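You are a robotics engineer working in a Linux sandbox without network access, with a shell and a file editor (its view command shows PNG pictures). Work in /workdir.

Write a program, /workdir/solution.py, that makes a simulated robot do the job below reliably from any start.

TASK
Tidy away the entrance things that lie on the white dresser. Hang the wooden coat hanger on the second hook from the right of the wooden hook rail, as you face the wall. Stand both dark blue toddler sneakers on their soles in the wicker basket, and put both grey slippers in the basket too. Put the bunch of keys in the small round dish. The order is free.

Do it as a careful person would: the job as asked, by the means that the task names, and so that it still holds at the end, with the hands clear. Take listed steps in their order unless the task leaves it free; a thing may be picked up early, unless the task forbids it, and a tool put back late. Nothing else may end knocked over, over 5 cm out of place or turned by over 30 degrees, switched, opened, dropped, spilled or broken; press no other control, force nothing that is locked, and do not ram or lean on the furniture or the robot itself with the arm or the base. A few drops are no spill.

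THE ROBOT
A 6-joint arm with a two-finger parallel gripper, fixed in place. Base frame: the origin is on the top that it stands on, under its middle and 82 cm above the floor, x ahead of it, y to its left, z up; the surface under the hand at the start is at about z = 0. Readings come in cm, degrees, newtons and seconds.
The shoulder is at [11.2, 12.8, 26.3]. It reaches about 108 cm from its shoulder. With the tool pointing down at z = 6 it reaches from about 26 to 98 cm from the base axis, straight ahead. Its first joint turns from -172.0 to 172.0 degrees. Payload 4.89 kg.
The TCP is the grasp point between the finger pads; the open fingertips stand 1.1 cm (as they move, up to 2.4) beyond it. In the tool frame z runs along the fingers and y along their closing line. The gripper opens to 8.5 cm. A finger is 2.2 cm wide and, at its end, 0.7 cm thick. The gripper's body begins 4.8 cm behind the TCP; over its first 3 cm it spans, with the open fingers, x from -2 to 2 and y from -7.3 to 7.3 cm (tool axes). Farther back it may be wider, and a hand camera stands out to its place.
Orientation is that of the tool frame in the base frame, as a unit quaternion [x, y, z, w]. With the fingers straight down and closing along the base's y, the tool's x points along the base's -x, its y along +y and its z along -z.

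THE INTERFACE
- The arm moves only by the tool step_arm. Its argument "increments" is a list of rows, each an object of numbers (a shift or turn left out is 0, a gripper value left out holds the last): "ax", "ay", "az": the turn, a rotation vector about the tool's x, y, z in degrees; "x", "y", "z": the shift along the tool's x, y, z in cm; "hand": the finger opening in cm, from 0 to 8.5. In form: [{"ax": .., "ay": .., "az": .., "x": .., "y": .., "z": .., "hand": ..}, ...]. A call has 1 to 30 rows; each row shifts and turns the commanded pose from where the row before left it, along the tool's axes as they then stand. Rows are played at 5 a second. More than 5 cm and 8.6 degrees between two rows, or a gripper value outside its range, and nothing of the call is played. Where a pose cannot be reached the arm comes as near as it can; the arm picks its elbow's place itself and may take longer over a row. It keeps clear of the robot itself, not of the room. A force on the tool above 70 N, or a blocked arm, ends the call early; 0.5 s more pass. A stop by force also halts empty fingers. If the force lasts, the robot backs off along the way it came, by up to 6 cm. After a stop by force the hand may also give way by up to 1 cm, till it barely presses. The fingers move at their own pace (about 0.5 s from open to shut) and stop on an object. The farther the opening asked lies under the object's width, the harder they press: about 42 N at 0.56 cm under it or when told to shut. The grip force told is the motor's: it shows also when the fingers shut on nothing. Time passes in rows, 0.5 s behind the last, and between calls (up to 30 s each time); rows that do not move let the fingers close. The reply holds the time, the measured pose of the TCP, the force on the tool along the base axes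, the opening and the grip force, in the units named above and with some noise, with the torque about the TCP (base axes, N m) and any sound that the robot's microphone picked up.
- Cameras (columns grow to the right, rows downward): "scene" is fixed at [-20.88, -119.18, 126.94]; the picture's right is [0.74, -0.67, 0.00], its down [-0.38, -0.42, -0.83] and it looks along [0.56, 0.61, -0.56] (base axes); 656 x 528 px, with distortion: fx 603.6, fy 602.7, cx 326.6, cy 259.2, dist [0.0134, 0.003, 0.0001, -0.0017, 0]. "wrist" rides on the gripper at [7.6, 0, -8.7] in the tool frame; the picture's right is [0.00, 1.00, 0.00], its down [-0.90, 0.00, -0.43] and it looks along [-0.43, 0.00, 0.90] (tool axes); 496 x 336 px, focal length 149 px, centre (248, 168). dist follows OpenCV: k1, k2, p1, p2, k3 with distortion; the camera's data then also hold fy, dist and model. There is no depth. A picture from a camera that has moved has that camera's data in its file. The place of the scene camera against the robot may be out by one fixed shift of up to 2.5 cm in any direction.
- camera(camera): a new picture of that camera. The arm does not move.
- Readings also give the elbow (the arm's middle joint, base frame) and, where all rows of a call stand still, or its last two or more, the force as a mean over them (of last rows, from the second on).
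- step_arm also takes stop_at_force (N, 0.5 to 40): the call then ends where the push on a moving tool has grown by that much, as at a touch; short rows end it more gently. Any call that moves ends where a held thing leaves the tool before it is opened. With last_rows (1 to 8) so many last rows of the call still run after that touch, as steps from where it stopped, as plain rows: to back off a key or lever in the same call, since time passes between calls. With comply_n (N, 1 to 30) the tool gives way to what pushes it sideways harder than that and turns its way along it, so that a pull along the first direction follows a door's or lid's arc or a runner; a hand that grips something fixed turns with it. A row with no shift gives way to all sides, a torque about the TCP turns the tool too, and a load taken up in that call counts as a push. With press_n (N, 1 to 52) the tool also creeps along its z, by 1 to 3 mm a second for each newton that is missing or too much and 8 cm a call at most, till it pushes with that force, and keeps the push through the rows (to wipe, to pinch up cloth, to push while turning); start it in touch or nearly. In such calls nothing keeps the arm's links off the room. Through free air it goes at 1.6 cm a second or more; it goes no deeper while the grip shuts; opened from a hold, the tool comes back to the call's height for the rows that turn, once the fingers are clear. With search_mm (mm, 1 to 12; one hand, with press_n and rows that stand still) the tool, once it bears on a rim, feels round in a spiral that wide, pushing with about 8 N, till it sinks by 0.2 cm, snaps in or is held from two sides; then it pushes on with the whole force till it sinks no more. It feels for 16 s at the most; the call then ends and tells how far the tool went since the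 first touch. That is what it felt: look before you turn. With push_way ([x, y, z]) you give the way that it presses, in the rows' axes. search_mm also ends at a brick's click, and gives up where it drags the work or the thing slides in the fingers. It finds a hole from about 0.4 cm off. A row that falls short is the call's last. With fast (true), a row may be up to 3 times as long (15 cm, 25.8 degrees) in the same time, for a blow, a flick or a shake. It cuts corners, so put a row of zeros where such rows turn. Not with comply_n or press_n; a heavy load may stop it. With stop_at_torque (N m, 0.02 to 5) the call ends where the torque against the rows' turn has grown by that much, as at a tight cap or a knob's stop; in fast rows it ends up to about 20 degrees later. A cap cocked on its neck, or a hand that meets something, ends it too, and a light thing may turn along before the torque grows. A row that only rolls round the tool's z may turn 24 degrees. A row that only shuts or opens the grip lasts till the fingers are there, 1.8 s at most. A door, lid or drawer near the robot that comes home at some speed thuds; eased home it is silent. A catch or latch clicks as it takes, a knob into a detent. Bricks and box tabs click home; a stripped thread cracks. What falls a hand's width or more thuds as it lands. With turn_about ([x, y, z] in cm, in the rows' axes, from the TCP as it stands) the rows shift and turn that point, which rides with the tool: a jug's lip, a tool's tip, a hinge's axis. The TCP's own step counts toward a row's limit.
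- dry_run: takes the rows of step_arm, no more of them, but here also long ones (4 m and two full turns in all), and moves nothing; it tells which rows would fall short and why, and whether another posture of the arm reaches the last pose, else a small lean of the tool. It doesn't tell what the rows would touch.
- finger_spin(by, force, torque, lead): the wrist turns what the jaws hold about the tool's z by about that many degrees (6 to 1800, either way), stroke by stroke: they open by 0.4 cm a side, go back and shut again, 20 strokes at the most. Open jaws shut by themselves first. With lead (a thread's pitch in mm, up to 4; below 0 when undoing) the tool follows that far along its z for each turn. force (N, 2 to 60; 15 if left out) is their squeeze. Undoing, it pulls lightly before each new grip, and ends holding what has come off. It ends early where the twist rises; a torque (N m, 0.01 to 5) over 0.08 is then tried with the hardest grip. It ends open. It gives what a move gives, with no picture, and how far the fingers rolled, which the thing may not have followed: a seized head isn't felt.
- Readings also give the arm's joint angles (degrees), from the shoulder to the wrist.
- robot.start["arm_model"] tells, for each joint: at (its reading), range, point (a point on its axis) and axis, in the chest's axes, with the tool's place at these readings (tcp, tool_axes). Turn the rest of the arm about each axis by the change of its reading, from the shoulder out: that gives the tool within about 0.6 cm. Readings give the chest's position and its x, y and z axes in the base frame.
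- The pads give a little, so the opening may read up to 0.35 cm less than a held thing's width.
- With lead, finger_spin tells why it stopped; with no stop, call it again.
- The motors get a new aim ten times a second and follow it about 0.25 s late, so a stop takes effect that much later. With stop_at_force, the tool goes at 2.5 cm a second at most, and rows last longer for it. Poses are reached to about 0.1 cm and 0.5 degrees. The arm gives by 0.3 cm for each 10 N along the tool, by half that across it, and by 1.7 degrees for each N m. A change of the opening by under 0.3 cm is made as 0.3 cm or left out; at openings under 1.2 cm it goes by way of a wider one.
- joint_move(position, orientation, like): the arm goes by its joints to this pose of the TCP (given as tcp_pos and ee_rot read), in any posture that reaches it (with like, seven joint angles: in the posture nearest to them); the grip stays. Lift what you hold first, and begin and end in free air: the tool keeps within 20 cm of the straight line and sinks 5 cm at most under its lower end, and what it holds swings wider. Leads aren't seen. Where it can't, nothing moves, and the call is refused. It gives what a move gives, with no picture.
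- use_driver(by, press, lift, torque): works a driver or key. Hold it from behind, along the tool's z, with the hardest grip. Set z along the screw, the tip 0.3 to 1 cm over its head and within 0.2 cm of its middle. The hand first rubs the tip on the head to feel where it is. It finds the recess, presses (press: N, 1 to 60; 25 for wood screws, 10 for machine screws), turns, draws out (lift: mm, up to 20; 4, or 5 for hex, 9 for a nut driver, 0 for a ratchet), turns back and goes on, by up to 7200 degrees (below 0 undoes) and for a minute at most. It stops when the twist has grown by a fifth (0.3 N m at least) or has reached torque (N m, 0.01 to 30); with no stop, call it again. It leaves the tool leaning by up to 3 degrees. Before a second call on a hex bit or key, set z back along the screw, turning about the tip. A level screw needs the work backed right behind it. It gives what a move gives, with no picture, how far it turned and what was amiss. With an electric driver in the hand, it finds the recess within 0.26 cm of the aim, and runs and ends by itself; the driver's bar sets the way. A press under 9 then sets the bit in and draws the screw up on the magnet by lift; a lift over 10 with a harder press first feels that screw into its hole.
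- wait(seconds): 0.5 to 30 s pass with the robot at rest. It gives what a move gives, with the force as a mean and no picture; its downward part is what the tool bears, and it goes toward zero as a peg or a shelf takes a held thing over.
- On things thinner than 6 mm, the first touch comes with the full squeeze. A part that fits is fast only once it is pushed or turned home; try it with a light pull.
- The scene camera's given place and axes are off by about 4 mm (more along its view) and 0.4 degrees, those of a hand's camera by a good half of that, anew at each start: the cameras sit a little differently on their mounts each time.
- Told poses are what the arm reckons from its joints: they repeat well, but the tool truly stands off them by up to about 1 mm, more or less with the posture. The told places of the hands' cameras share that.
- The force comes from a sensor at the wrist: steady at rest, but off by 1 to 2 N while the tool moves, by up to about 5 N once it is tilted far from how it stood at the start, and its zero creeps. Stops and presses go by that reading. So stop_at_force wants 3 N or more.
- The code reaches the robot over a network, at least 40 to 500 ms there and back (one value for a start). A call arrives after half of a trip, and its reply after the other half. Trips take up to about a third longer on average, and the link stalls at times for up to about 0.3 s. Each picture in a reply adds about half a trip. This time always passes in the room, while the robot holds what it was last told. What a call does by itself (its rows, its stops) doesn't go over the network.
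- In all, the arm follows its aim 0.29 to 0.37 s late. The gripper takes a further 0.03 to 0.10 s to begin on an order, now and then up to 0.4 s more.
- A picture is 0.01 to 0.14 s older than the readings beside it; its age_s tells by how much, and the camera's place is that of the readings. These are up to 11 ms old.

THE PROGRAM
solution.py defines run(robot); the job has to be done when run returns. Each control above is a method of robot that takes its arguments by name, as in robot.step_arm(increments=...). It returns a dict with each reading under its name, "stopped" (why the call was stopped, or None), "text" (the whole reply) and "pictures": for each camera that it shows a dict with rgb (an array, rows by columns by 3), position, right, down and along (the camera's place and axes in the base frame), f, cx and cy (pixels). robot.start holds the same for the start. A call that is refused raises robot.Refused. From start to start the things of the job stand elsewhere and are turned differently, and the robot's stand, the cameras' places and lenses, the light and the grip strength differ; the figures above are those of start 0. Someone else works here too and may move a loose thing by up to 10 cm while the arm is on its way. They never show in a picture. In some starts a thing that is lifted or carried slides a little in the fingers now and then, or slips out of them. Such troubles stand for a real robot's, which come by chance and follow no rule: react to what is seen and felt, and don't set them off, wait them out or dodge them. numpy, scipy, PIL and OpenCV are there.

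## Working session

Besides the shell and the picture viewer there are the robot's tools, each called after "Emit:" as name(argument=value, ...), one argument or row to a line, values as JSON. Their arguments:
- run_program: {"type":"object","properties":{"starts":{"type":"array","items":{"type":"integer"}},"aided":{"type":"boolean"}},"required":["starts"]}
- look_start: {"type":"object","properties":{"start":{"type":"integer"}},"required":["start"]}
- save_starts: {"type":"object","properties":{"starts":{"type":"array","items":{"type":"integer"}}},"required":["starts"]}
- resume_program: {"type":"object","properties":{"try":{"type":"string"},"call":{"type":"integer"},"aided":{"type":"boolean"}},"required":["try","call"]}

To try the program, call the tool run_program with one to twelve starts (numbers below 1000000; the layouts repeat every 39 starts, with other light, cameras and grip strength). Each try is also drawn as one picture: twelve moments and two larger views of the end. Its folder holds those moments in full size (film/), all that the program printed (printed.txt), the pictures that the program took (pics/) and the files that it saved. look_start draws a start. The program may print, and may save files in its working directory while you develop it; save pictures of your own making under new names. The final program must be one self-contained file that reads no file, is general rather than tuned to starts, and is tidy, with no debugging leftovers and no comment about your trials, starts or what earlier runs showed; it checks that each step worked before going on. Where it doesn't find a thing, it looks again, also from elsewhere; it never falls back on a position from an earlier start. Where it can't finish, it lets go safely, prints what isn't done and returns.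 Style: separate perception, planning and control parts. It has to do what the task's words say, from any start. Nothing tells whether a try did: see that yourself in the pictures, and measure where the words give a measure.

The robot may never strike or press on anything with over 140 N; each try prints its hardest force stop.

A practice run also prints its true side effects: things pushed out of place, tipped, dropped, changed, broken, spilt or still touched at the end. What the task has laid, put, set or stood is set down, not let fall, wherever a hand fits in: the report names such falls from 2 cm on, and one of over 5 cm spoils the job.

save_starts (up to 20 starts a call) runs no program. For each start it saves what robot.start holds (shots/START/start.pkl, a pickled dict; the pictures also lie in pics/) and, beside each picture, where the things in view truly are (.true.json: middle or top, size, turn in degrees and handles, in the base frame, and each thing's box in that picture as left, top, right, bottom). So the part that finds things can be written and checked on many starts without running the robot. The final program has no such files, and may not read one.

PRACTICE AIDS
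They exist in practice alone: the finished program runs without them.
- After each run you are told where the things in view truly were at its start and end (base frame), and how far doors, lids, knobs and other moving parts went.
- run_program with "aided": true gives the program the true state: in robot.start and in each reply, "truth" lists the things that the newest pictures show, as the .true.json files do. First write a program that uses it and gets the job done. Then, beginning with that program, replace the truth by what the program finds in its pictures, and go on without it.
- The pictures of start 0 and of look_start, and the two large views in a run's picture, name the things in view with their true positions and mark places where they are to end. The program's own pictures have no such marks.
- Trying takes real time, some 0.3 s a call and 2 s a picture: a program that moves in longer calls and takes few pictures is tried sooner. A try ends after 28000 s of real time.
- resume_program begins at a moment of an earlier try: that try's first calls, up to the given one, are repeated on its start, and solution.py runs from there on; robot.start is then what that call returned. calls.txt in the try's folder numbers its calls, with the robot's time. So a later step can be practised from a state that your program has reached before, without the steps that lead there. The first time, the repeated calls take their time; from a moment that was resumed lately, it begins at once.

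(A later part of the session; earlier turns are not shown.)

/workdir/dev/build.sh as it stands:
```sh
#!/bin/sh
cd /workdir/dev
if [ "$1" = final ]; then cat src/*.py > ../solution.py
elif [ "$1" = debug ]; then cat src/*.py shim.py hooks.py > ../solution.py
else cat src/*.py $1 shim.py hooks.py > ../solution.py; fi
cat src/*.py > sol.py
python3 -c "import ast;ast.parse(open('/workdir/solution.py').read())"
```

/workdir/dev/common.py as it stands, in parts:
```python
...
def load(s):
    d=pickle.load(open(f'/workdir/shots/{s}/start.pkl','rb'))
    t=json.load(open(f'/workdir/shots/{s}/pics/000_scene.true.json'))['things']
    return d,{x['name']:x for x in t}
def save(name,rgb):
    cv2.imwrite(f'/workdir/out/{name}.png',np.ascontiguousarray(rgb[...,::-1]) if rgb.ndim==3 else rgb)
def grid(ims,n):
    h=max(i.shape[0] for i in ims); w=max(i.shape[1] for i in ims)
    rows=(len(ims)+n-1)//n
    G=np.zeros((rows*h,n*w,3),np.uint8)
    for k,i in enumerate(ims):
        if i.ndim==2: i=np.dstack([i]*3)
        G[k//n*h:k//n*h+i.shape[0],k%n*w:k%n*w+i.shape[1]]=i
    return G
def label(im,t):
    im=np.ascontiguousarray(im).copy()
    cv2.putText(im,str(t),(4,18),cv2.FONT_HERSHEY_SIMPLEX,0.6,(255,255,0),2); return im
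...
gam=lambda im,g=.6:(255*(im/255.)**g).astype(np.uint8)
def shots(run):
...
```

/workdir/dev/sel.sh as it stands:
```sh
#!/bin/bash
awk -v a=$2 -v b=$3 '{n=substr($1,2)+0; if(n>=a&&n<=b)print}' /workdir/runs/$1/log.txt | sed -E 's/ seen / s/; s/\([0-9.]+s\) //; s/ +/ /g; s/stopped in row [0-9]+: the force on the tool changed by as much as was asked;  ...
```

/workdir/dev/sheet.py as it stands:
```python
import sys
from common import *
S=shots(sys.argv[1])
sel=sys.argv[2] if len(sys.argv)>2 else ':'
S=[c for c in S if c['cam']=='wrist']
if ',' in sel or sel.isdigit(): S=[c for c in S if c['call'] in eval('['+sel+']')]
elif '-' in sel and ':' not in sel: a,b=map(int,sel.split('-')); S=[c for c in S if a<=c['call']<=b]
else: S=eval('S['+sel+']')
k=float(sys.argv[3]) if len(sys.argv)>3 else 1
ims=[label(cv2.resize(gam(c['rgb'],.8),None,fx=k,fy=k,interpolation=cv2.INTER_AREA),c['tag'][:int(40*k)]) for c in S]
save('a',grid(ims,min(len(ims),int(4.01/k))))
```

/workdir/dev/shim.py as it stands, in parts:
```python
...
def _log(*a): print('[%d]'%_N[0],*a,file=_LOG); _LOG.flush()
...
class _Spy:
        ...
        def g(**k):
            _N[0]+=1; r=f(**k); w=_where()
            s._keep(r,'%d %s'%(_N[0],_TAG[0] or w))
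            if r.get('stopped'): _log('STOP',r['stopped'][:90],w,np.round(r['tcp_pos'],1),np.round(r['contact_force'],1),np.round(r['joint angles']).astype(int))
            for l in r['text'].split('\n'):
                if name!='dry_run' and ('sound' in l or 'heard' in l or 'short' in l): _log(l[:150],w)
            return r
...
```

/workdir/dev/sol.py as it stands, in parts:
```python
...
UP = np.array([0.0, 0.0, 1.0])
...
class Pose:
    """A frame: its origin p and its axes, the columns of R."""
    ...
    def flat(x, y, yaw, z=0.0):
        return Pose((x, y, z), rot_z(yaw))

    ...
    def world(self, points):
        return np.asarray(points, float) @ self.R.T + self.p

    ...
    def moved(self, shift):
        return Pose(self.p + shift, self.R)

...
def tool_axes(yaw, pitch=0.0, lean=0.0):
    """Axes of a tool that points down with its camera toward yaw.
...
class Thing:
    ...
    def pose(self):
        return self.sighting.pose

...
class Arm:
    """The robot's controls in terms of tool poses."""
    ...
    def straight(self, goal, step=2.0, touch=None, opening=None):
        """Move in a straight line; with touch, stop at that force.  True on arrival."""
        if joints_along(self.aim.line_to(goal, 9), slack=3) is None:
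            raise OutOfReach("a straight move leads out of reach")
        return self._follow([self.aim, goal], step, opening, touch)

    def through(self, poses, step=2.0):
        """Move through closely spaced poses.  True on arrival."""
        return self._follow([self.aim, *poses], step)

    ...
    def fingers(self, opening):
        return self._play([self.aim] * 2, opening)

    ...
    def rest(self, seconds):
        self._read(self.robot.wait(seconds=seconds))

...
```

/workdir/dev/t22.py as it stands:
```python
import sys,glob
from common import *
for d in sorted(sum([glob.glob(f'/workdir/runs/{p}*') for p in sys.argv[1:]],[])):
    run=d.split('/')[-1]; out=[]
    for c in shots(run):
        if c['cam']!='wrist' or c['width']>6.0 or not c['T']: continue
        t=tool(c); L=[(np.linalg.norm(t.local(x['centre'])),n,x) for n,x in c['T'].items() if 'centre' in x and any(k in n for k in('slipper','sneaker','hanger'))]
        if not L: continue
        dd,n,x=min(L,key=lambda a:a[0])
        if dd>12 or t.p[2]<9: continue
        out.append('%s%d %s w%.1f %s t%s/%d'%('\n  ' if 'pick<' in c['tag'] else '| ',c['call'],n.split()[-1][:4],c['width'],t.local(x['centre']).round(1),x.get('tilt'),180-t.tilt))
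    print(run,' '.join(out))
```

```bash
cd /workdir/dev; python3 t22.py 018 | cut -c1-260 | head -60; ./sel.sh 018_start6 20 182 'slipper|STOP|PRINT|sound|heard' 'search' 190 | head -50
```

```text
018_start5 
  38 slip w2.9 [ 1.5 -0.7  0.8] t2/0 | 40 slip w2.8 [ 1.4 -0.8  0.9] t18/19 
  66 slip w2.8 [1.  0.8 0.8] t0/0 | 69 slip w2.7 [1.  0.8 0.8] t20/19 
  103 snea w4.2 [ 1.5 -0.3  0.6] t0/0 | 105 snea w4.2 [ 1.5 -0.3  0.6] t7/6 
  121 snea w4.4 [1.6 0.4 0.6] t0/0 
  139 snea w4.5 [1.2 0.5 0.2] t0/0 
  157 snea w4.4 [1.4 0.4 0.5] t0/0 
  175 hang w3.4 [4.6 1.4 4.6] t4/20 | 179 hang w3.4 [4.2 1.7 5.2] t58/76 | 181 hang w3.4 [4.3 1.8 5.2] t63/82 
  334 snea w4.3 [1.4 0.4 0.9] t0/1 | 336 snea w4.3 [1.5 0.4 0.8] t0/0 | 338 snea w4.3 [1.4 0.4 0.9] t4/4
018_start6 
  39 slip w2.7 [1.2 0.4 1. ] t1/0 | 41 slip w2.7 [1.3 0.4 0.9] t19/20 
  62 slip w4.5 [1.3 0.1 0.6] t4/0 | 64 slip w4.4 [1.3 0.2 0.7] t24/20 
  83 snea w4.3 [ 1.2 -0.2  0.3] t0/0 | 85 snea w4.3 [ 1.3 -0.2  0.3] t0/0 
  101 snea w4.3 [1.4 0.4 0.6] t0/0 | 103 snea w4.3 [1.4 0.3 0.5] t12/12 
  121 hang w3.4 [4.8 1.6 4.8] t7/19 | 125 hang w3.4 [4.8 1.8 4.9] t65/82 | 127 hang w3.4 [4.8 1.8 4.9] t67/83
018_start8 
  38 slip w3.1 [1.3 0.6 0.8] t1/0 | 40 slip w3.1 [1.4 0.6 0.8] t20/19 
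  65 slip w3.1 [ 1.2 -0.1  0.7] t1/0 | 67 slip w3.1 [1.2 0.  0.8] t21/20 
  86 snea w4.3 [ 1.3 -0.2  0.4] t0/0 | 88 snea w4.2 [ 1.6 -0.2  0.6] t4/0 
  104 snea w4.4 [1.7 0.2 0.4] t0/0 | 106 snea w4.4 [1.7 0.3 0.5] t0/0 
  133 hang w3.1 [5.9 2.1 4.3] t16/16 
  289 hang w3.6 [ 5.9 -1.9  1.7] t2/0 | 291 hang w3.6 [ 5.9 -1.8  1.6] t64/66 | 293 hang w3.6 [ 5.8 -1.9  1.7] t65/67
018_start9 
  38 slip w2.8 [ 1.3 -0.1  0.9] t1/0 | 40 slip w2.8 [ 1.3 -0.2  0.9] t21/20 
  65 slip w2.7 [1.5 0.1 0.8] t1/0 | 67 slip w2.7 [1.5 0.2 0.8] t20/20 
  85 snea w4.3 [3.1 0.2 0.8] t3/0 | 87 snea w4.3 [3.1 0.2 0.8] t3/0 
  112 snea w4.4 [1.4 0.3 0.8] t0/11 | 114 snea w4.4 [1.4 0.3 0.8] t0/12 
  141 snea w4.2 [3.  0.3 0.1] t0/0 | 143 snea w4.2 [3.  0.3 0.1] t0/0 
  170 snea w4.2 [ 1.6 -0.3  0.5] t0/0 | 172 snea w4.2 [ 1.6 -0.3  0.6] t0/0 
  197 snea w4.2 [ 1.6 -0.3  0.6] t0/0 | 199 snea w4.2 [ 1.6 -0.3  0.6] t1/0 
  224 snea w4.2 [ 1.6 -0.2  0.5] t0/2 | 226 snea w4.2 [ 1.6 -0.2  0.6] t3/0 
  251 hang w3.4 [5.3 1.6 4.1] t1/19 | 255 hang w3.4 [5.3 1.7 4.3] t59/74 | 257 hang w3.3 [5.3 1.7 4.3] t60/78 
  332 snea w4.3 [1.6 0.3 0.7] t0/14 | 334 snea w4.3 [1.6 0.2 0.8] t15/3 
  351 snea w4.2 [ 1.5 -0.2  0.7] t1/0 
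  369 snea w4.3 [ 1.7 -0.2  0.5] t0/1 
  387 snea w4.2 [ 1.6 -0.2  0.5] t0/1 
  477 snea w4.2 [ 1.7 -0.2  0.6] t0/0 | 479 snea w4.2 [ 1.6 -0.2  0.6] t0/0 
  504 snea w4.3 [ 1.7 -0.1  0.6] t0/0 | 506 snea w4.3 [ 1.6 -0.2  0.6] t0/0 
  531 snea w4.3 [ 1.6 -0.2  0.4] t0/0 | 533 snea w4.3 [ 1.7 -0.2  0.4] t0/0 
  601 snea w4.2 [ 1.6 -0.2  0.6] t0/0 | 603 snea w4.2 [ 1.6 -0.2  0.6] t0/0 | 605 snea w4.2 [ 1.5 -0.2  0.6] t0/0 | 607 snea w4.2 [ 1.5 -0.2  0.6] t0/0 
  632 snea w4.3 [ 1.7 -0.2  0.5] t0/0 | 634 snea w4.2 [ 1.7 -0.2  0.6] t0/0 
  659 snea w4.3 [ 1.6 -0.3  0.6] t0/0 | 661 snea w4.3 [ 1.5 -0.2  0.6] t0/0
[23] refine slipper 0.61 s1.0 at [73.3 0.4 0. ] yaw -112 tilt 0 | err [-0.3 -0.2 -0. ] -3 ttilt 0 bs<follow<reach_for<pick
[25] refine slipper 0.57 s1.0 at [73.3 0.5 0. ] yaw -111 tilt 0 | err [-0.3 -0.1 -0. ] -2 ttilt 0 confirm<reach_for<pick<stow_shoe
[27] refine slipper 0.45 s1.0 at [73.3 0.6 0. ] yaw -109 tilt 0 | err [-0.3 -0. -0. ] -0 ttilt 0 confirm<pick<stow_shoe
[32] STOP stopped in row 2: the held thing left the tool; the commanded pose is now the measured one fingers<grip_gently<pick<stow_shoe [73.9 1.8 3. ] [0.5 0. 1.4] [-10 45 0 92 138 90 -79]
[33] STOP stopped in row 2: the held thing left the tool; the commanded pose is now the measured one fingers<grip_gently<pick<stow_shoe [73.8 1.8 3. ] [-1.2 -0.1 1.3] [-10 45 0 93 138 90 -79
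[34] STOP stopped in row 2: the held thing left the tool; the commanded pose is now the measured one fingers<grip_gently<pick<stow_shoe [73.8 1.8 3.1] [0.2 0.2 0. ] [-10 45 0 93 138 90 -79]
[35] STOP stopped in row 2: the held thing left the tool; the commanded pose is now the measured one fingers<grip_gently<pick<stow_shoe [73.9 1.8 3.1] [-0.6 0.2 1.5] [-10 45 0 92 138 90 -79]
[39] refine slipper 0.51 s0.9 at [73.3 0.6 15.3] yaw -109 tilt 1 | err [ 0.3 -0.2 -0.1] -3 ttilt 1 fit<refine_held<see_load<pick
[39] refine slipper 0.52 s0.9 at [73.4 0.8 15.1] yaw -110 tilt 1 | err [ 0.3 -0.1 -0.3] -4 ttilt 1 fit<best<refine_held<see_load
[39] refine slipper 0.52 s0.9 at [73.4 0.9 15.1] yaw -110 tilt 3 | err [ 0.3 -0. -0.3] -4 ttilt 1 fit<best<refine_held<see_load
[39] refine slipper 0.48 s0.9 at [73.2 1.1 14.6] yaw -109 tilt 10 | err [ 0.1 -0. -0.9] -3 ttilt 1 fit<best<refine_held<see_load
[39] refine slipper 0.52 s0.9 at [73.4 0.9 15. ] yaw -110 tilt 2 | err [ 0.4 0.1 -0.4] -4 ttilt 1 fit<best<refine_held<see_load
[41] refine slipper 0.48 s0.9 at [57.8 40.9 16.8] yaw -90 tilt 21 | err [ 0.5 -0. -0.1] -3 ttilt 19 fit<refine_held<see_load<stow_shoe
[41] refine slipper 0.49 s1.0 at [58. 41.4 16.2] yaw -91 tilt 22 | err [ 0.6 0.4 -0.6] -4 ttilt 19 fit<best<refine_held<see_load
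[41] refine slipper 0.49 s1.0 at [57.8 41.4 16.3] yaw -90 tilt 21 | err [ 0.6 0.4 -0.5] -3 ttilt 19 fit<best<refine_held<see_load
[41] refine slipper 0.41 s0.9 at [57.8 41.3 16.3] yaw -88 tilt 20 | err [ 0.6 0.2 -0.5] -1 ttilt 19 fit<best<refine_held<see_load
[41] refine slipper 0.44 s0.9 at [57.9 41. 16. ] yaw -92 tilt 21 | err [ 0.7 0.4 -0.8] -5 ttilt 19 fit<best<refine_held<see_load
[44] STOP touch straight<move<set_down<stow_shoe [56.6 42.2 4.2] [-0.2 0. 0.8] [ 32 42 0 107 166 101 -59]
[48] refine slipper 0.58 s1.0 at [58.4 41.5 1.1] yaw -87 tilt 21 | err [0.4 0.5 0.2] 0 ttilt 0 bs<follow<check_shoe<inspect
[48] refine slipper 0.64 s1.0 at [58.3 41.5 1. ] yaw -86 tilt 16 | err [0.3 0.5 0.1] 1 ttilt 0 follow<check_shoe<inspect
[50] refine slipper 0.59 s1.0 at [69.4 17.5 0. ] yaw -138 tilt 0 | err [-0.2 -0.3 -0.1] -1 ttilt 0 bs<follow<reach_for<pick
[52] refine slipper 0.52 s1.0 at [69.5 17.6 0. ] yaw -139 tilt 0 | err [-0.1 -0.2 -0.1] -2 ttilt 0 confirm<reach_for<pick<stow_shoe
[54] refine slipper 0.47 s1.0 at [69.5 17.6 0. ] yaw -136 tilt 0 | err [-0.1 -0.2 -0.1] 1 ttilt 0 confirm<pick<stow_shoe
[59] STOP stopped in row 2: the held thing left the tool; the commanded pose is now the measured one fingers<grip_gently<pick<stow_shoe [70.6 18.7 3. ] [-0.5 0.3 1.8] [ 5 45 0 94 138 90 -37]
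[60] STOP stopped in row 2: the held thing left the tool; the commanded pose is now the measured one fingers<grip_gently<pick<stow_shoe [70.6 18.7 3. ] [0.2 0. 0.6] [ 5 45 0 94 138 90 -37]
[62] refine slipper 0.47 s1.0 at [69.4 17.6 15.8] yaw -136 tilt 2 | err [-0.1 -0.2 -0. ] 3 ttilt 4 fit<refine_held<see_load<pick
[62] refine slipper 0.48 s1.0 at [69.5 18. 15.5] yaw -138 tilt 2 | err [ 0.1 0.1 -0.3] 1 ttilt 4 fit<best<refine_held<see_load
[62] refine slipper 0.47 s1.0 at [69.6 18.1 15.4] yaw -137 tilt 2 | err [ 0.2 0.1 -0.4] 2 ttilt 4 fit<best<refine_held<see_load
[62] refine slipper 0.35 s1.0 at [71. 18.9 14.4] yaw -136 tilt 19 | err [ 1. 0.5 -1.5] 3 ttilt 4 fit<best<refine_held<see_load
[62] refine slipper 0.48 s1.0 at [69.5 18. 15.5] yaw -138 tilt 2 | err [ 0.1 0.1 -0.3] 1 ttilt 4 fit<best<refine_held<see_load
[64] refine slipper 0.40 s1.0 at [35.5 40. 16.7] yaw -93 tilt 20 | err [ 0.1 -0.2 -0.1] -1 ttilt 24 fit<refine_held<see_load<stow_shoe
[64] refine slipper 0.40 s1.0 at [35.5 40.1 16.6] yaw -93 tilt 20 | err [ 0. -0.1 -0.3] -1 ttilt 24 fit<best<refine_held<see_load
[64] refine slipper 0.40 s1.0 at [35.5 40.2 16.5] yaw -93 tilt 19 | err [ 0. 0. -0.4] -1 ttilt 24 fit<best<refine_held<see_load
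[64] refine slipper 0.32 s1.0 at [35.4 41.2 15.6] yaw -93 tilt 21 | err [-0.1 0.7 -1.3] -1 ttilt 24 fit<best<refine_held<see_load
[64] refine slipper 0.33 s1.0 at [35.3 39.3 16.8] yaw -85 tilt 26 | err [-0.1 -0.3 -0.1] 7 ttilt 24 fit<best<refine_held<see_load
[67] STOP touch straight<move<set_down<stow_shoe [36.6 41.5 4.5] [-0.9 0.4 0.9] [ 33 33 0 112 127 80 -60]
[71] refine slipper 0.00 s1.0 at [35.4 40.4 1.7] yaw -90 tilt 20 | err [-16.9 5.2 -3.4] 153 ttilt 43 bs<follow<check_shoe<inspect
[73] refine slipper 0.00 s1.0 at [35.4 40.4 1.7] yaw -90 tilt 20 | err [-17.6 5.2 -3.2] 149 ttilt 44 bs<follow<find<check_shoe
[73] refine slipper 0.36 s1.0 at [57.9 34.2 3.2] yaw -49 tilt 110 | err [ 2.6 -2.4 -4.6] -170 ttilt 44 follow<find<check_shoe<inspect
[88] STOP touch straight<move<set_down<stow_shoe [43.2 41. 4.7] [0.1 0.4 0.8] [ 34 32 0 116 149 90 -56]
[106] STOP touch straight<move<set_down<stow_shoe [49.3 39. 8.9] [-1. 0. 0.] [ 31 32 0 106 135 95 119]
[150] STOP touch straight<pinch_flat<pick_keys<put_keys_in_dish [83.4 22.4 1.2] [-0.5 -0.2 0.6] [ 7 60 0 64 124 90 59]
[174] refine slipper 0.25 s1.0 at [58.1 33.6 3.3] yaw -47 tilt 96 | err [ 1.9 -1.8 -1.6] 162 ttilt 24 bs<follow<check_shoe<inspect
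[176] refine slipper 0.26 s1.0 at [57.6 34. 3.3] yaw -46 tilt 96 | err [ 1.5 -1.5 -1.6] 163 ttilt 24 bs<follow<find<check_shoe
[178] refine slipper 0.22 s1.0 at [58.5 33.9 3.3] yaw -41 tilt 96 | err [ 2.5 -1.7 -1.6] 168 ttilt 24 bs<follow<find<check_shoe
[180] refine slipper 0.19 s1.0 at [57.7 34.6 3.3] yaw -40 tilt 96 | err [ 1.7 -1. -1.6] 169 ttilt 24 bs<follow<find<check_shoe
[180] refine slipper 0.33 s1.0 at [54.5 34.1 0.9] yaw 149 tilt 1 | err [-0.1 0.2 -1.6] -2 ttilt 24 follow<find<check_shoe<inspect
[182] refine slipper 0.61 s1.0 at [58.3 41.5 1. ] yaw -86 tilt 16 | err [0.3 0.5 0.1] -0 ttilt 0 bs<follow<check_shoe<inspect
[182] refine slipper 0.62 s1.0 at [58.3 41.6 1. ] yaw -84 tilt 14 | err [0.3 0.5 0.1] 2 ttilt 0 follow<check_shoe<inspect<tidy
[182] PRINT Everything is tidied away.
```

```bash
cd /workdir/runs/018_start6; ls; sed -n 26,72p calls.txt | cut -c1-200; cd /workdir/dev; python3 sheet.py 018_start6 27,39,41,54,62,64,71,73 1
```

```text
calls.txt
clutter20.npy
film
film.png
log.txt
pics
printed.txt
shots.pkl
solution.py
26 63.4 s step_arm
27 63.4 s camera
28 64.9 s step_arm
29 66.0 s step_arm
30 67.1 s step_arm
31 68.2 s step_arm
32 70.2 s step_arm
33 71.9 s step_arm
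34 73.4 s step_arm
35 74.9 s step_arm
36 76.2 s step_arm
37 78.0 s step_arm
38 80.7 s step_arm
39 80.8 s camera
40 85.1 s step_arm
41 85.1 s camera
42 86.9 s step_arm
43 91.4 s step_arm
44 95.6 s step_arm
45 96.9 s step_arm
46 99.6 s step_arm
47 105.5 s step_arm
48 105.5 s camera
49 111.4 s step_arm
50 111.4 s camera
51 113.7 s step_arm
52 113.8 s camera
53 117.6 s step_arm
54 117.7 s camera
55 119.1 s step_arm
56 120.2 s step_arm
57 121.3 s step_arm
58 122.4 s step_arm
59 124.4 s step_arm
60 126.6 s step_arm
61 129.3 s step_arm
62 129.3 s camera
63 133.7 s step_arm
64 133.7 s camera
65 135.6 s step_arm
66 140.1 s step_arm
67 144.0 s step_arm
68 145.3 s step_arm
69 148.0 s step_arm
70 153.8 s step_arm
71 153.9 s camera
72 156.8 s step_arm
```

View /workdir/out/a.png

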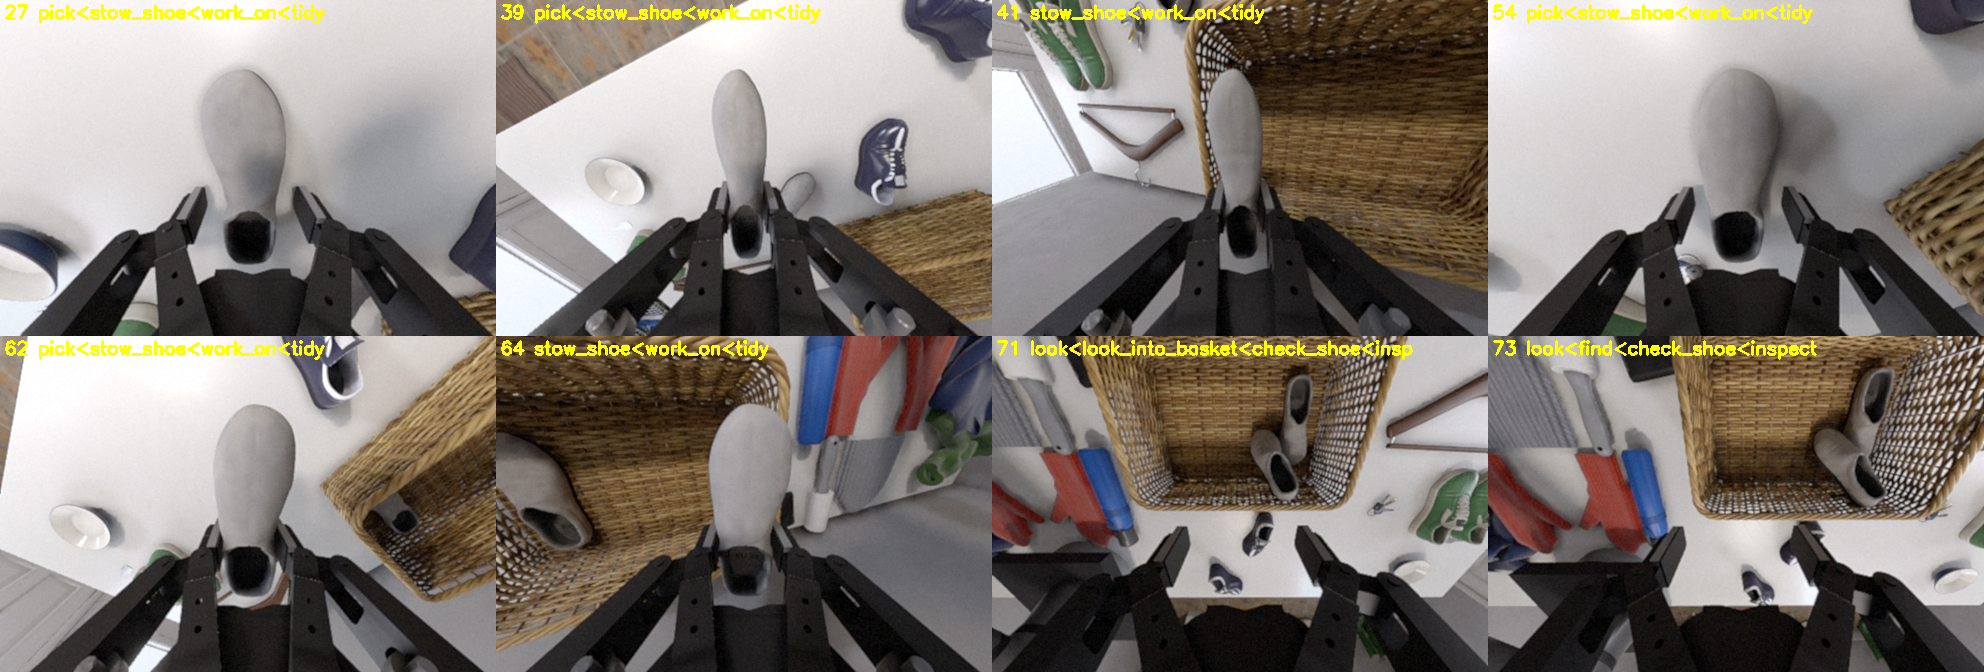

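```bash
cd /workdir/dev; ./sel.sh 018_start5 20 100 'slipper|STOP|PRINT|sound|heard' 'search|fit<best|held thing' 170 | head -40; python3 sheet.py 018_start5 40-90 0.67
```

```text
[22] refine slipper 0.60 s1.0 at [ 54.6 -53.3 0. ] yaw 108 tilt 0 | err [ 0.1 -0.3 -0. ] 2 ttilt 0 bs<follow<reach_for<pick
[24] refine slipper 0.59 s1.0 at [ 54.6 -52.9 0. ] yaw 108 tilt 0 | err [ 0.1 0.1 -0. ] 2 ttilt 0 confirm<reach_for<pick<stow_shoe
[26] refine slipper 0.52 s1.0 at [ 54.6 -53.1 0. ] yaw 108 tilt 0 | err [ 0.1 -0.1 -0. ] 2 ttilt 0 confirm<pick<stow_shoe
[38] refine slipper 0.52 s0.9 at [ 54.6 -53.1 15.6] yaw 107 tilt 1 | err [0.7 0.1 0.1] 1 ttilt 2 fit<refine_held<see_load<pick
[40] refine slipper 0.52 s0.9 at [ 77.1 -13.4 16.7] yaw 44 tilt 19 | err [ 0.8 -0.5 0.4] -1 ttilt 18 fit<refine_held<see_load<stow_shoe
[43] STOP touch straight<move<set_down<stow_shoe [ 75.1 -13.8 4.1] [0.9 0.7 0.7] [-20 45 0 98 158 96 113]
[47] refine slipper 0.58 s1.0 at [ 76.5 -13.7 1.3] yaw 49 tilt 15 | err [-0. -0.4 0.4] 4 ttilt 0 bs<follow<check_shoe<inspect
[47] refine slipper 0.60 s1.0 at [ 76.6 -13.5 1.1] yaw 48 tilt 13 | err [ 0.2 -0.3 0.3] 3 ttilt 0 follow<check_shoe<inspect
[50] refine slipper 0.56 s1.0 at [ 80.7 -33.3 0. ] yaw -39 tilt 0 | err [ 0.5 -0.4 -0.1] 3 ttilt 0 bs<follow<reach_for<pick
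[52] refine slipper 0.51 s1.0 at [ 80.7 -33.3 0. ] yaw -42 tilt 0 | err [ 0.5 -0.4 -0.1] 0 ttilt 0 confirm<reach_for<pick<stow_shoe
[54] refine slipper 0.40 s1.0 at [ 80.8 -33.1 0. ] yaw -38 tilt 0 | err [ 0.6 -0.2 -0.1] 4 ttilt 0 confirm<pick<stow_shoe
[66] refine slipper 0.46 s0.9 at [ 80.2 -33.3 15.5] yaw -41 tilt 1 | err [ 0.8 0.2 -0.2] 2 ttilt 0 fit<refine_held<see_load<pick
[69] refine slipper 0.53 s0.9 at [60.5 2.7 16.5] yaw 45 tilt 18 | err [-0.2 0.6 -0.1] 2 ttilt 20 fit<refine_held<see_load<stow_shoe
[72] STOP touch straight<move<set_down<stow_shoe [60.2 1.3 4.5] [-2.8 -0.8 7. ] [-17 35 0 106 124 80 117]
[76] refine slipper 0.00 s1.0 at [60.4 3.2 1.3] yaw 45 tilt 18 | err [-15.2 15.6 0.4] -0 ttilt 0 bs<follow<check_shoe<inspect
[78] refine slipper 0.07 s1.0 at [60.2 0.2 1.3] yaw 45 tilt 18 | err [-15.4 12.7 0.4] -0 ttilt 0 bs<follow<find<check_shoe
[78] refine slipper 0.51 s1.0 at [63.1 -6.5 3.3] yaw 165 tilt 94 | err [-12.4 8.6 0.1] 120 ttilt 0 follow<find<check_shoe<inspect
[95] heard: thud, thud along<travel<reach_for<pick
```

View /workdir/out/a.png

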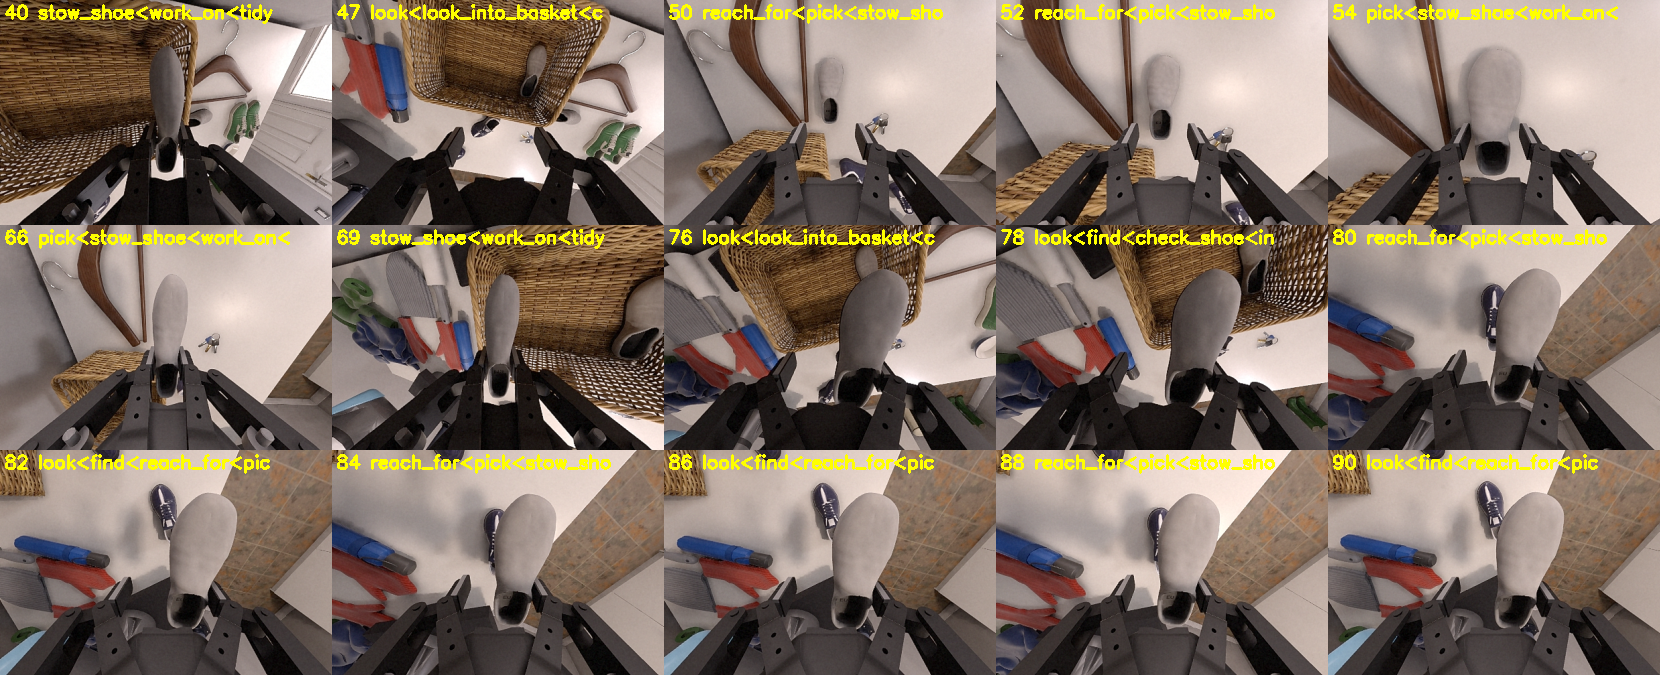

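```bash
cd /workdir/dev; cat > x_stick.py <<'E'
def run(robot):
    arm=Arm(robot); rng=np.random.default_rng(0); name='left kids slipper'
    def truth():
        r=robot.camera(camera='wrist'); return {x['name']:x for x in r['truth']}.get(name)
    def rd(): return '%.2f/%.0f%s'%(arm.opening,arm.squeeze,'!' if arm.stopped else '')
    t=truth(); home=np.array(t['centre'])
    arm.fingers(8.5); arm.straight(arm.aim.moved(5*UP))
    PROC=[('4.0',[4.0],[5.6]),('3.6',[3.6],[5.6]),('3.2',[3.2],[5.6]),('shut',[1.0],[5.6]),('shut-slow',[1.0],[2.4,2.8,3.2,3.6,4.0,4.4,4.8,5.6])]
    for n in range(30):
        tag,shut,opens=PROC[n%len(PROC)]; x=(-1.5,-2.5,-0.5,-3.8,2.5,-1.5)[n//len(PROC)]
        t=truth()
        if t.get('tilt',0)>15: _log('tilted',t); break
        shoe=Pose.flat(*t['centre'][:2],t['yaw']); g=Pose(shoe.world((x,0,2.7)),tool_axes(shoe.yaw))
        arm.straight(g.moved(5*UP)); arm.straight(g,step=1.5); out=[]
        for o in shut: arm.fingers(o); out.append(rd())
        arm.rest(0.5); out.append(rd())
        lean=20*(-1)**n
        up=Pose((*shoe.world((x,0,0))[:2],6),tool_axes(shoe.yaw,0,lean))
        arm.straight(g.moved(3*UP)); out.append('up '+rd()); arm.straight(up); out.append(rd())
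        arm.straight(up.moved(-4*UP),step=0.6,touch=6); out.append('down z%.1f '%arm.pose.p[2]+rd())
        for o in opens: arm.fingers(o); out.append(rd())
        low=arm.aim
        arm.straight(low.moved(5*UP)); t=truth(); stuck=t['centre'][2]>4.5
        _log('TRIAL',n,tag,x,' '.join(out),'STUCK' if stuck else 'free',t['centre'],t.get('tilt'))
        if stuck:
            arm.fingers(8.5); t=truth(); _log('  opened',t['centre'],t.get('tilt'))
            for k in range(4):
                if t['centre'][2]<4.5: break
                arm.straight(low.moved(-0.5*UP),step=0.6,touch=6); p=arm.aim
                if k==0: arm.fingers(1.0); a=rd(); [arm.fingers(o) for o in (2.8,3.2,3.6,4,4.4,4.8,8.5)]
                else: arm.straight(p.moved(-0.6*k*UP),step=0.5,touch=10+5*k); a=str(arm.force.round(0))
                arm.straight(low.moved(5*UP)); t=truth(); _log('  remedy',k,a,t['centre'],t.get('tilt'))
            if t['centre'][2]>4.5: break
        arm.fingers(8.5)
E
./build.sh x_stick.py
```

```text
(no output)
```

Emit:
resume_program(
  try="018_start6",
  call=53,
  aided=true,
)

```text
start 6: the program crashed; ended at 195 s after 56 calls; force stops 1, the hardest at 70 N; side effects: slipper left is still touched; picture: runs/019_start6/film.png
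truly, at the start (base frame, cm): wooden hanger middle [95.1, 47.4, 0.7], turned -3.0 degrees; fourth hook rail hook top [54.0, 54.4, 66.8], turned 0.0 degrees; right toddler sneaker middle [42.2, -4.0, 3.6], turned -54.0 degrees; basket top [47.0, 40.0, 0.8], turned 0.0 degrees; left toddler sneaker middle [51.8, 13.9, 3.6], turned -108.0 degrees; left kids slipper middle [69.6, 17.8, 2.3], turned -137.0 degrees; right kids slipper middle [73.6, 0.6, 2.2], turned -109.0 degrees; bunch of keys middle [83.4, 22.2, 0.3], turned 36.0 degrees; key dish top [99.9, 0.2, 0.8], turned -50.0 degrees
truly, at the end (base frame, cm): wooden hanger middle [95.1, 47.4, 0.7], turned -3.0 degrees; fourth hook rail hook top [54.0, 54.4, 66.8], turned 0.0 degrees; right toddler sneaker middle [42.2, -4.0, 3.6], turned -54.0 degrees; left toddler sneaker middle [51.8, 13.9, 3.6], turned -108.0 degrees; left kids slipper middle [69.5, 17.7, 2.3], turned -146.0 degrees; right kids slipper middle [57.3, 40.9, 3.0], turned -87.0 degrees; bunch of keys middle [83.4, 22.2, 0.3], turned 36.0 degrees; key dish top [99.9, 0.2, 0.8], turned -50.0 degrees; top right hall dresser drawer middle [73.9, 12.7, -17.1], slid to 0.0 (shut 0.0, open 63.3); right kids sneaker middle [96.9, 23.0, 3.5], turned 84.0 degrees; hat basket middle [47.0, 40.0, 6.5], turned 0.0 degrees; trinket dish middle [99.9, 0.2, 1.2], turned -50.0 degrees; left kids sneaker middle [105.6, 23.0, 3.5], turned 92.0 degrees; cabinet key middle [109.9, 11.2, 0.1], turned 0.0 degrees
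truly, parts that move: key cabinet door turns from 0 (shut) to 105 (open) degrees: 0 at the start, 0 to 0 on the way, 0 at the end; top right hall dresser drawer slides from 0 (shut) to 633 (open) mm: 0 at the start, 0 to 0 on the way, 0 at the end
Traceback (most recent call last):
  File "solution.py", line 2165, in run
    try: _run(_Spy(robot))
         ~~~~^^^^^^^^^^^^^
  File "solution.py", line 2113, in run
    for o in shut: arm.fingers(o); out.append(rd())
                   ~~~~~~~~~~~^^^
  File "solution.py", line 1586, in fingers
    return self._play([self.aim] * 2, opening)
           ~~~~~~~~~~^^^^^^^^^^^^^^^^^^^^^^^^^
  File "solution.py", line 1548, in _play
    raise Trouble("the arm bumped into something")
<run_path>.Trouble: the arm bumped into something
```

```bash
cd /workdir/runs; d=$(ls -d 019*); grep -v STOP $d/log.txt | cut -c1-220
```

```text
[14] TRIAL 0 4.0 -1.5 4.08/3! 4.08/2 up 4.00/0 4.00/0 down z3.6 4.08/2! 5.64/0 free [69.9, 17.2, 2.3] 0
[26] TRIAL 1 3.6 -1.5 4.49/18! 4.56/32 up 4.61/32 4.52/32 down z3.7 4.49/32! 5.68/0 STUCK [69.2, 18.1, 8.2] 32
[28]   opened [68.5, 18.9, 9.4] 32
[39]   remedy 0 2.81/30 [69.4, 17.9, 2.3] 0
[51] TRIAL 2 3.2 -1.5 3.40/4 3.40/5 up 3.37/6 3.37/6 down z3.5 3.37/6! 5.59/0 free [69.6, 17.4, 2.3] 0
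```

```bash
cd /workdir/runs; d=$(ls -d 019*); grep STOP $d/log.txt | cut -c1-230 | sed 's/the commanded pose is now the measured one//'; cd ../dev; python3 - <<'E'
from common import *
S=[c for c in pickle.load(open('/workdir/runs/019_start6/shots.pkl','rb')) if c['cam']=='wrist']
ims=[label(cv2.resize(gam(cv2.imdecode(c['rgb'],1),.7)[90:336,120:380],None,fx=2,fy=2,interpolation=cv2.INTER_CUBIC),c['call']) for c in S if c['call'] in (14,26,28,39)]
save('a',grid(ims,4))
E
```

```text
[7] STOP stopped in row 2: the held thing left the tool;  fingers [70.7 18.8  3. ] [0.1 0.  1.3] [  5  45   0  94 139  90 -38]
[11] STOP stopped in row 7: the force on the tool changed by as much as was asked; the commanded pos straight [70.7 18.8  3.6] [-0.1 -1.2  0.6] [ 11  45   0  99 155 107 -34]
[19] STOP stopped in row 2: the held thing left the tool;  fingers [71.  18.2  3. ] [-0.8  2.2  4.4] [  4  45   0  93 138  90 -37]
[23] STOP stopped in row 7: the force on the tool changed by as much as was asked; the commanded pos straight [71.1 18.2  3.7] [0.  1.  0.9] [ -1  48   0  85 119  75 -44]
[48] STOP stopped in row 8: the force on the tool changed by as much as was asked; the commanded pos straight [70.7 18.8  3.5] [-0.4 -0.9  2.2] [ 11  46   0  97 150 108 -24]
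[56] STOP stopped in row 1: the force on the tool passed its limit at 70 N (the readings are from af fingers [71.  18.1  3.1] [ 1.6 -2.4  4.3] [  4  45   0  94 138  90 -30]
```

View /workdir/out/a.png

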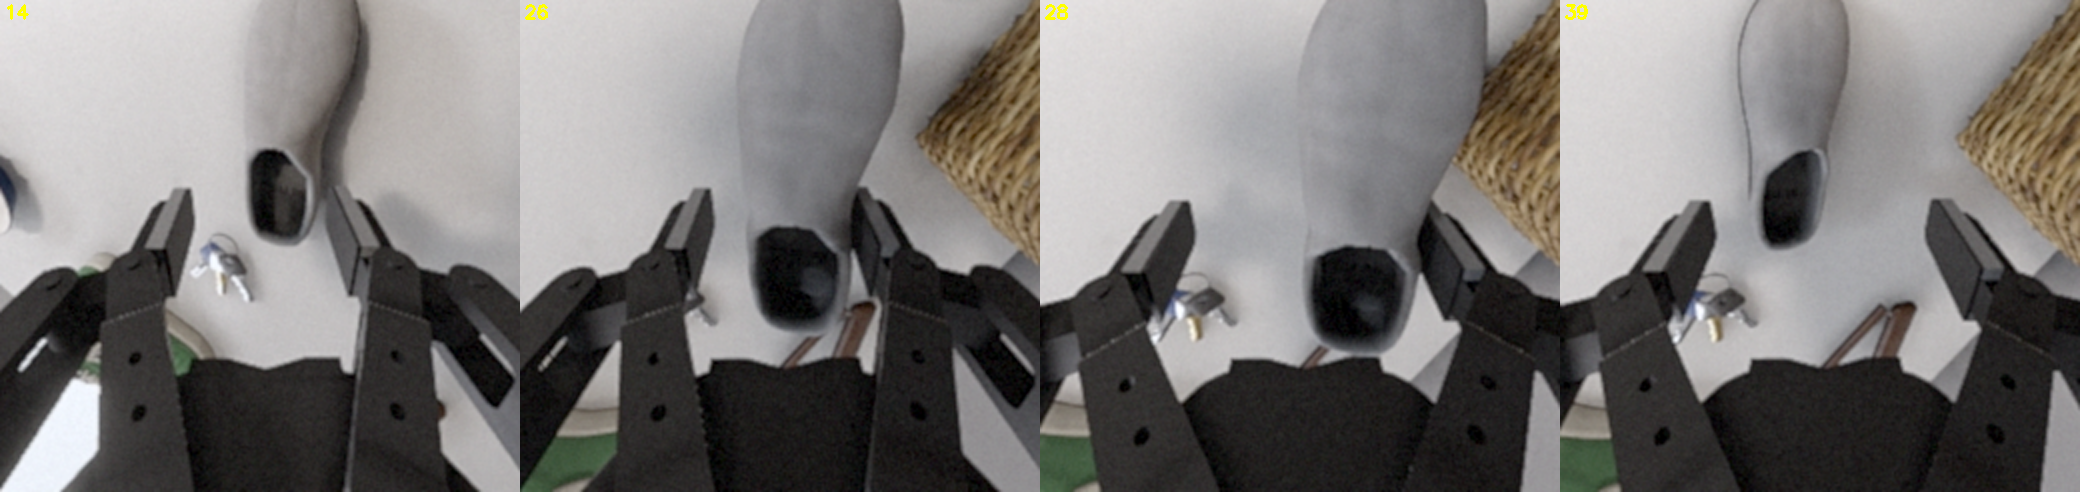

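```bash
cd /workdir/dev; cat > x_stick.py <<'E'
def run(robot):
    arm=Arm(robot); rng=np.random.default_rng(0); name='left kids slipper'
    def truth():
        r=robot.camera(camera='wrist'); return {x['name']:x for x in r['truth']}.get(name)
    def rd(): return '%.2f/%.0f%s'%(arm.opening,arm.squeeze,'!' if arm.stopped else '')
    t=truth(); home=Pose.flat(66,10,t['yaw'])
    arm.fingers(7.2); arm.straight(arm.aim.moved(5*UP))
    for n,(rep,z,x,o) in enumerate(itertools.product(range(2),(3.4,3.9),(-1.5,-2.6,-3.8,0),(1.0,3.0,3.6))):
      try:
        arm.bumps=0
        if t.get('tilt',0)>15: _log('tilted',t); break
        shoe=Pose.flat(*t['centre'][:2],t['yaw']); g=Pose(shoe.world((x,rng.uniform(-.4,.4),z)),tool_axes(shoe.yaw+rng.uniform(-4,4)))
        arm.straight(g.moved(5*UP),opening=7.2); arm.straight(g,step=1.5); out=[]
        arm.fingers(o); out.append(rd())
        lean=20*(-1)**(n+rep)
        up=Pose((*home.world((x,0,0))[:2],z+3.3),tool_axes(home.yaw,0,lean))
        arm.through([g.moved(3*UP),up]); out.append('up '+rd())
        arm.straight(up.moved(-4.3*UP),step=0.6,touch=6); out.append('down z%.1f '%arm.pose.p[2]+rd())
        arm.fingers(5.6); out.append(rd())
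        low=arm.aim
        arm.straight(low.moved(5*UP)); t=truth(); stuck=t['centre'][2]>4.5
        _log('TRIAL',n,z,x,o,' '.join(out),'STUCK' if stuck else 'free',t['centre'],t.get('tilt'))
        for k in range(4):
            if t['centre'][2]<4.5: break
            arm.straight(low.moved(-0.5*UP),step=0.6,touch=6); p=arm.aim
            arm.fingers(2.8); a=rd(); [arm.fingers(o) for o in (3.2,3.6,4,4.4,5.6)]
            arm.straight(low.moved(5*UP)); t=truth(); _log('  remedy',k,a,t['centre'],t.get('tilt'))
        if t['centre'][2]>4.5: break
      except Trouble as e:
        _log('TRIAL',n,z,x,o,e); arm.bumps=0; arm.fingers(7.2); arm.straight(arm.aim.moved(5*UP)); t=truth()
E
./build.sh x_stick.py
```

```text
(no output)
```

Emit:
resume_program(
  try="018_start6",
  call=53,
  aided=true,
)

```text
start 6: the program ran to its end; ended at 735 s after 387 calls; force stops 0; side effects: none; picture: runs/020_start6/film.png
truly, at the start (base frame, cm): wooden hanger middle [95.1, 47.4, 0.7], turned -3.0 degrees; fourth hook rail hook top [54.0, 54.4, 66.8], turned 0.0 degrees; right toddler sneaker middle [42.2, -4.0, 3.6], turned -54.0 degrees; basket top [47.0, 40.0, 0.8], turned 0.0 degrees; left toddler sneaker middle [51.8, 13.9, 3.6], turned -108.0 degrees; left kids slipper middle [69.6, 17.8, 2.3], turned -137.0 degrees; right kids slipper middle [73.6, 0.6, 2.2], turned -109.0 degrees; bunch of keys middle [83.4, 22.2, 0.3], turned 36.0 degrees; key dish top [99.9, 0.2, 0.8], turned -50.0 degrees
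truly, at the end (base frame, cm): wooden hanger middle [95.1, 47.4, 0.7], turned -3.0 degrees; fourth hook rail hook top [54.0, 54.4, 66.8], turned 0.0 degrees; right toddler sneaker middle [42.2, -4.0, 3.6], turned -54.0 degrees; left toddler sneaker middle [51.8, 13.9, 3.6], turned -108.0 degrees; left kids slipper middle [66.6, 9.3, 2.3], turned -139.0 degrees; right kids slipper middle [57.3, 40.9, 3.0], turned -87.0 degrees; bunch of keys middle [83.4, 22.2, 0.3], turned 36.0 degrees; key dish top [99.9, 0.2, 0.8], turned -50.0 degrees; top right hall dresser drawer middle [73.9, 12.7, -17.1], slid to 0.0 (shut 0.0, open 63.3); right kids sneaker middle [96.9, 23.0, 3.5], turned 84.0 degrees; hat basket middle [47.0, 40.0, 6.5], turned 0.0 degrees; trinket dish middle [99.9, 0.2, 1.2], turned -50.0 degrees; left kids sneaker middle [105.6, 23.0, 3.5], turned 92.0 degrees; cabinet key middle [109.9, 11.2, 0.1], turned 0.0 degrees
truly, parts that move: top right hall dresser drawer slides from 0 (shut) to 633 (open) mm: 0 at the start, 0 to 0 on the way, 0 at the end
```

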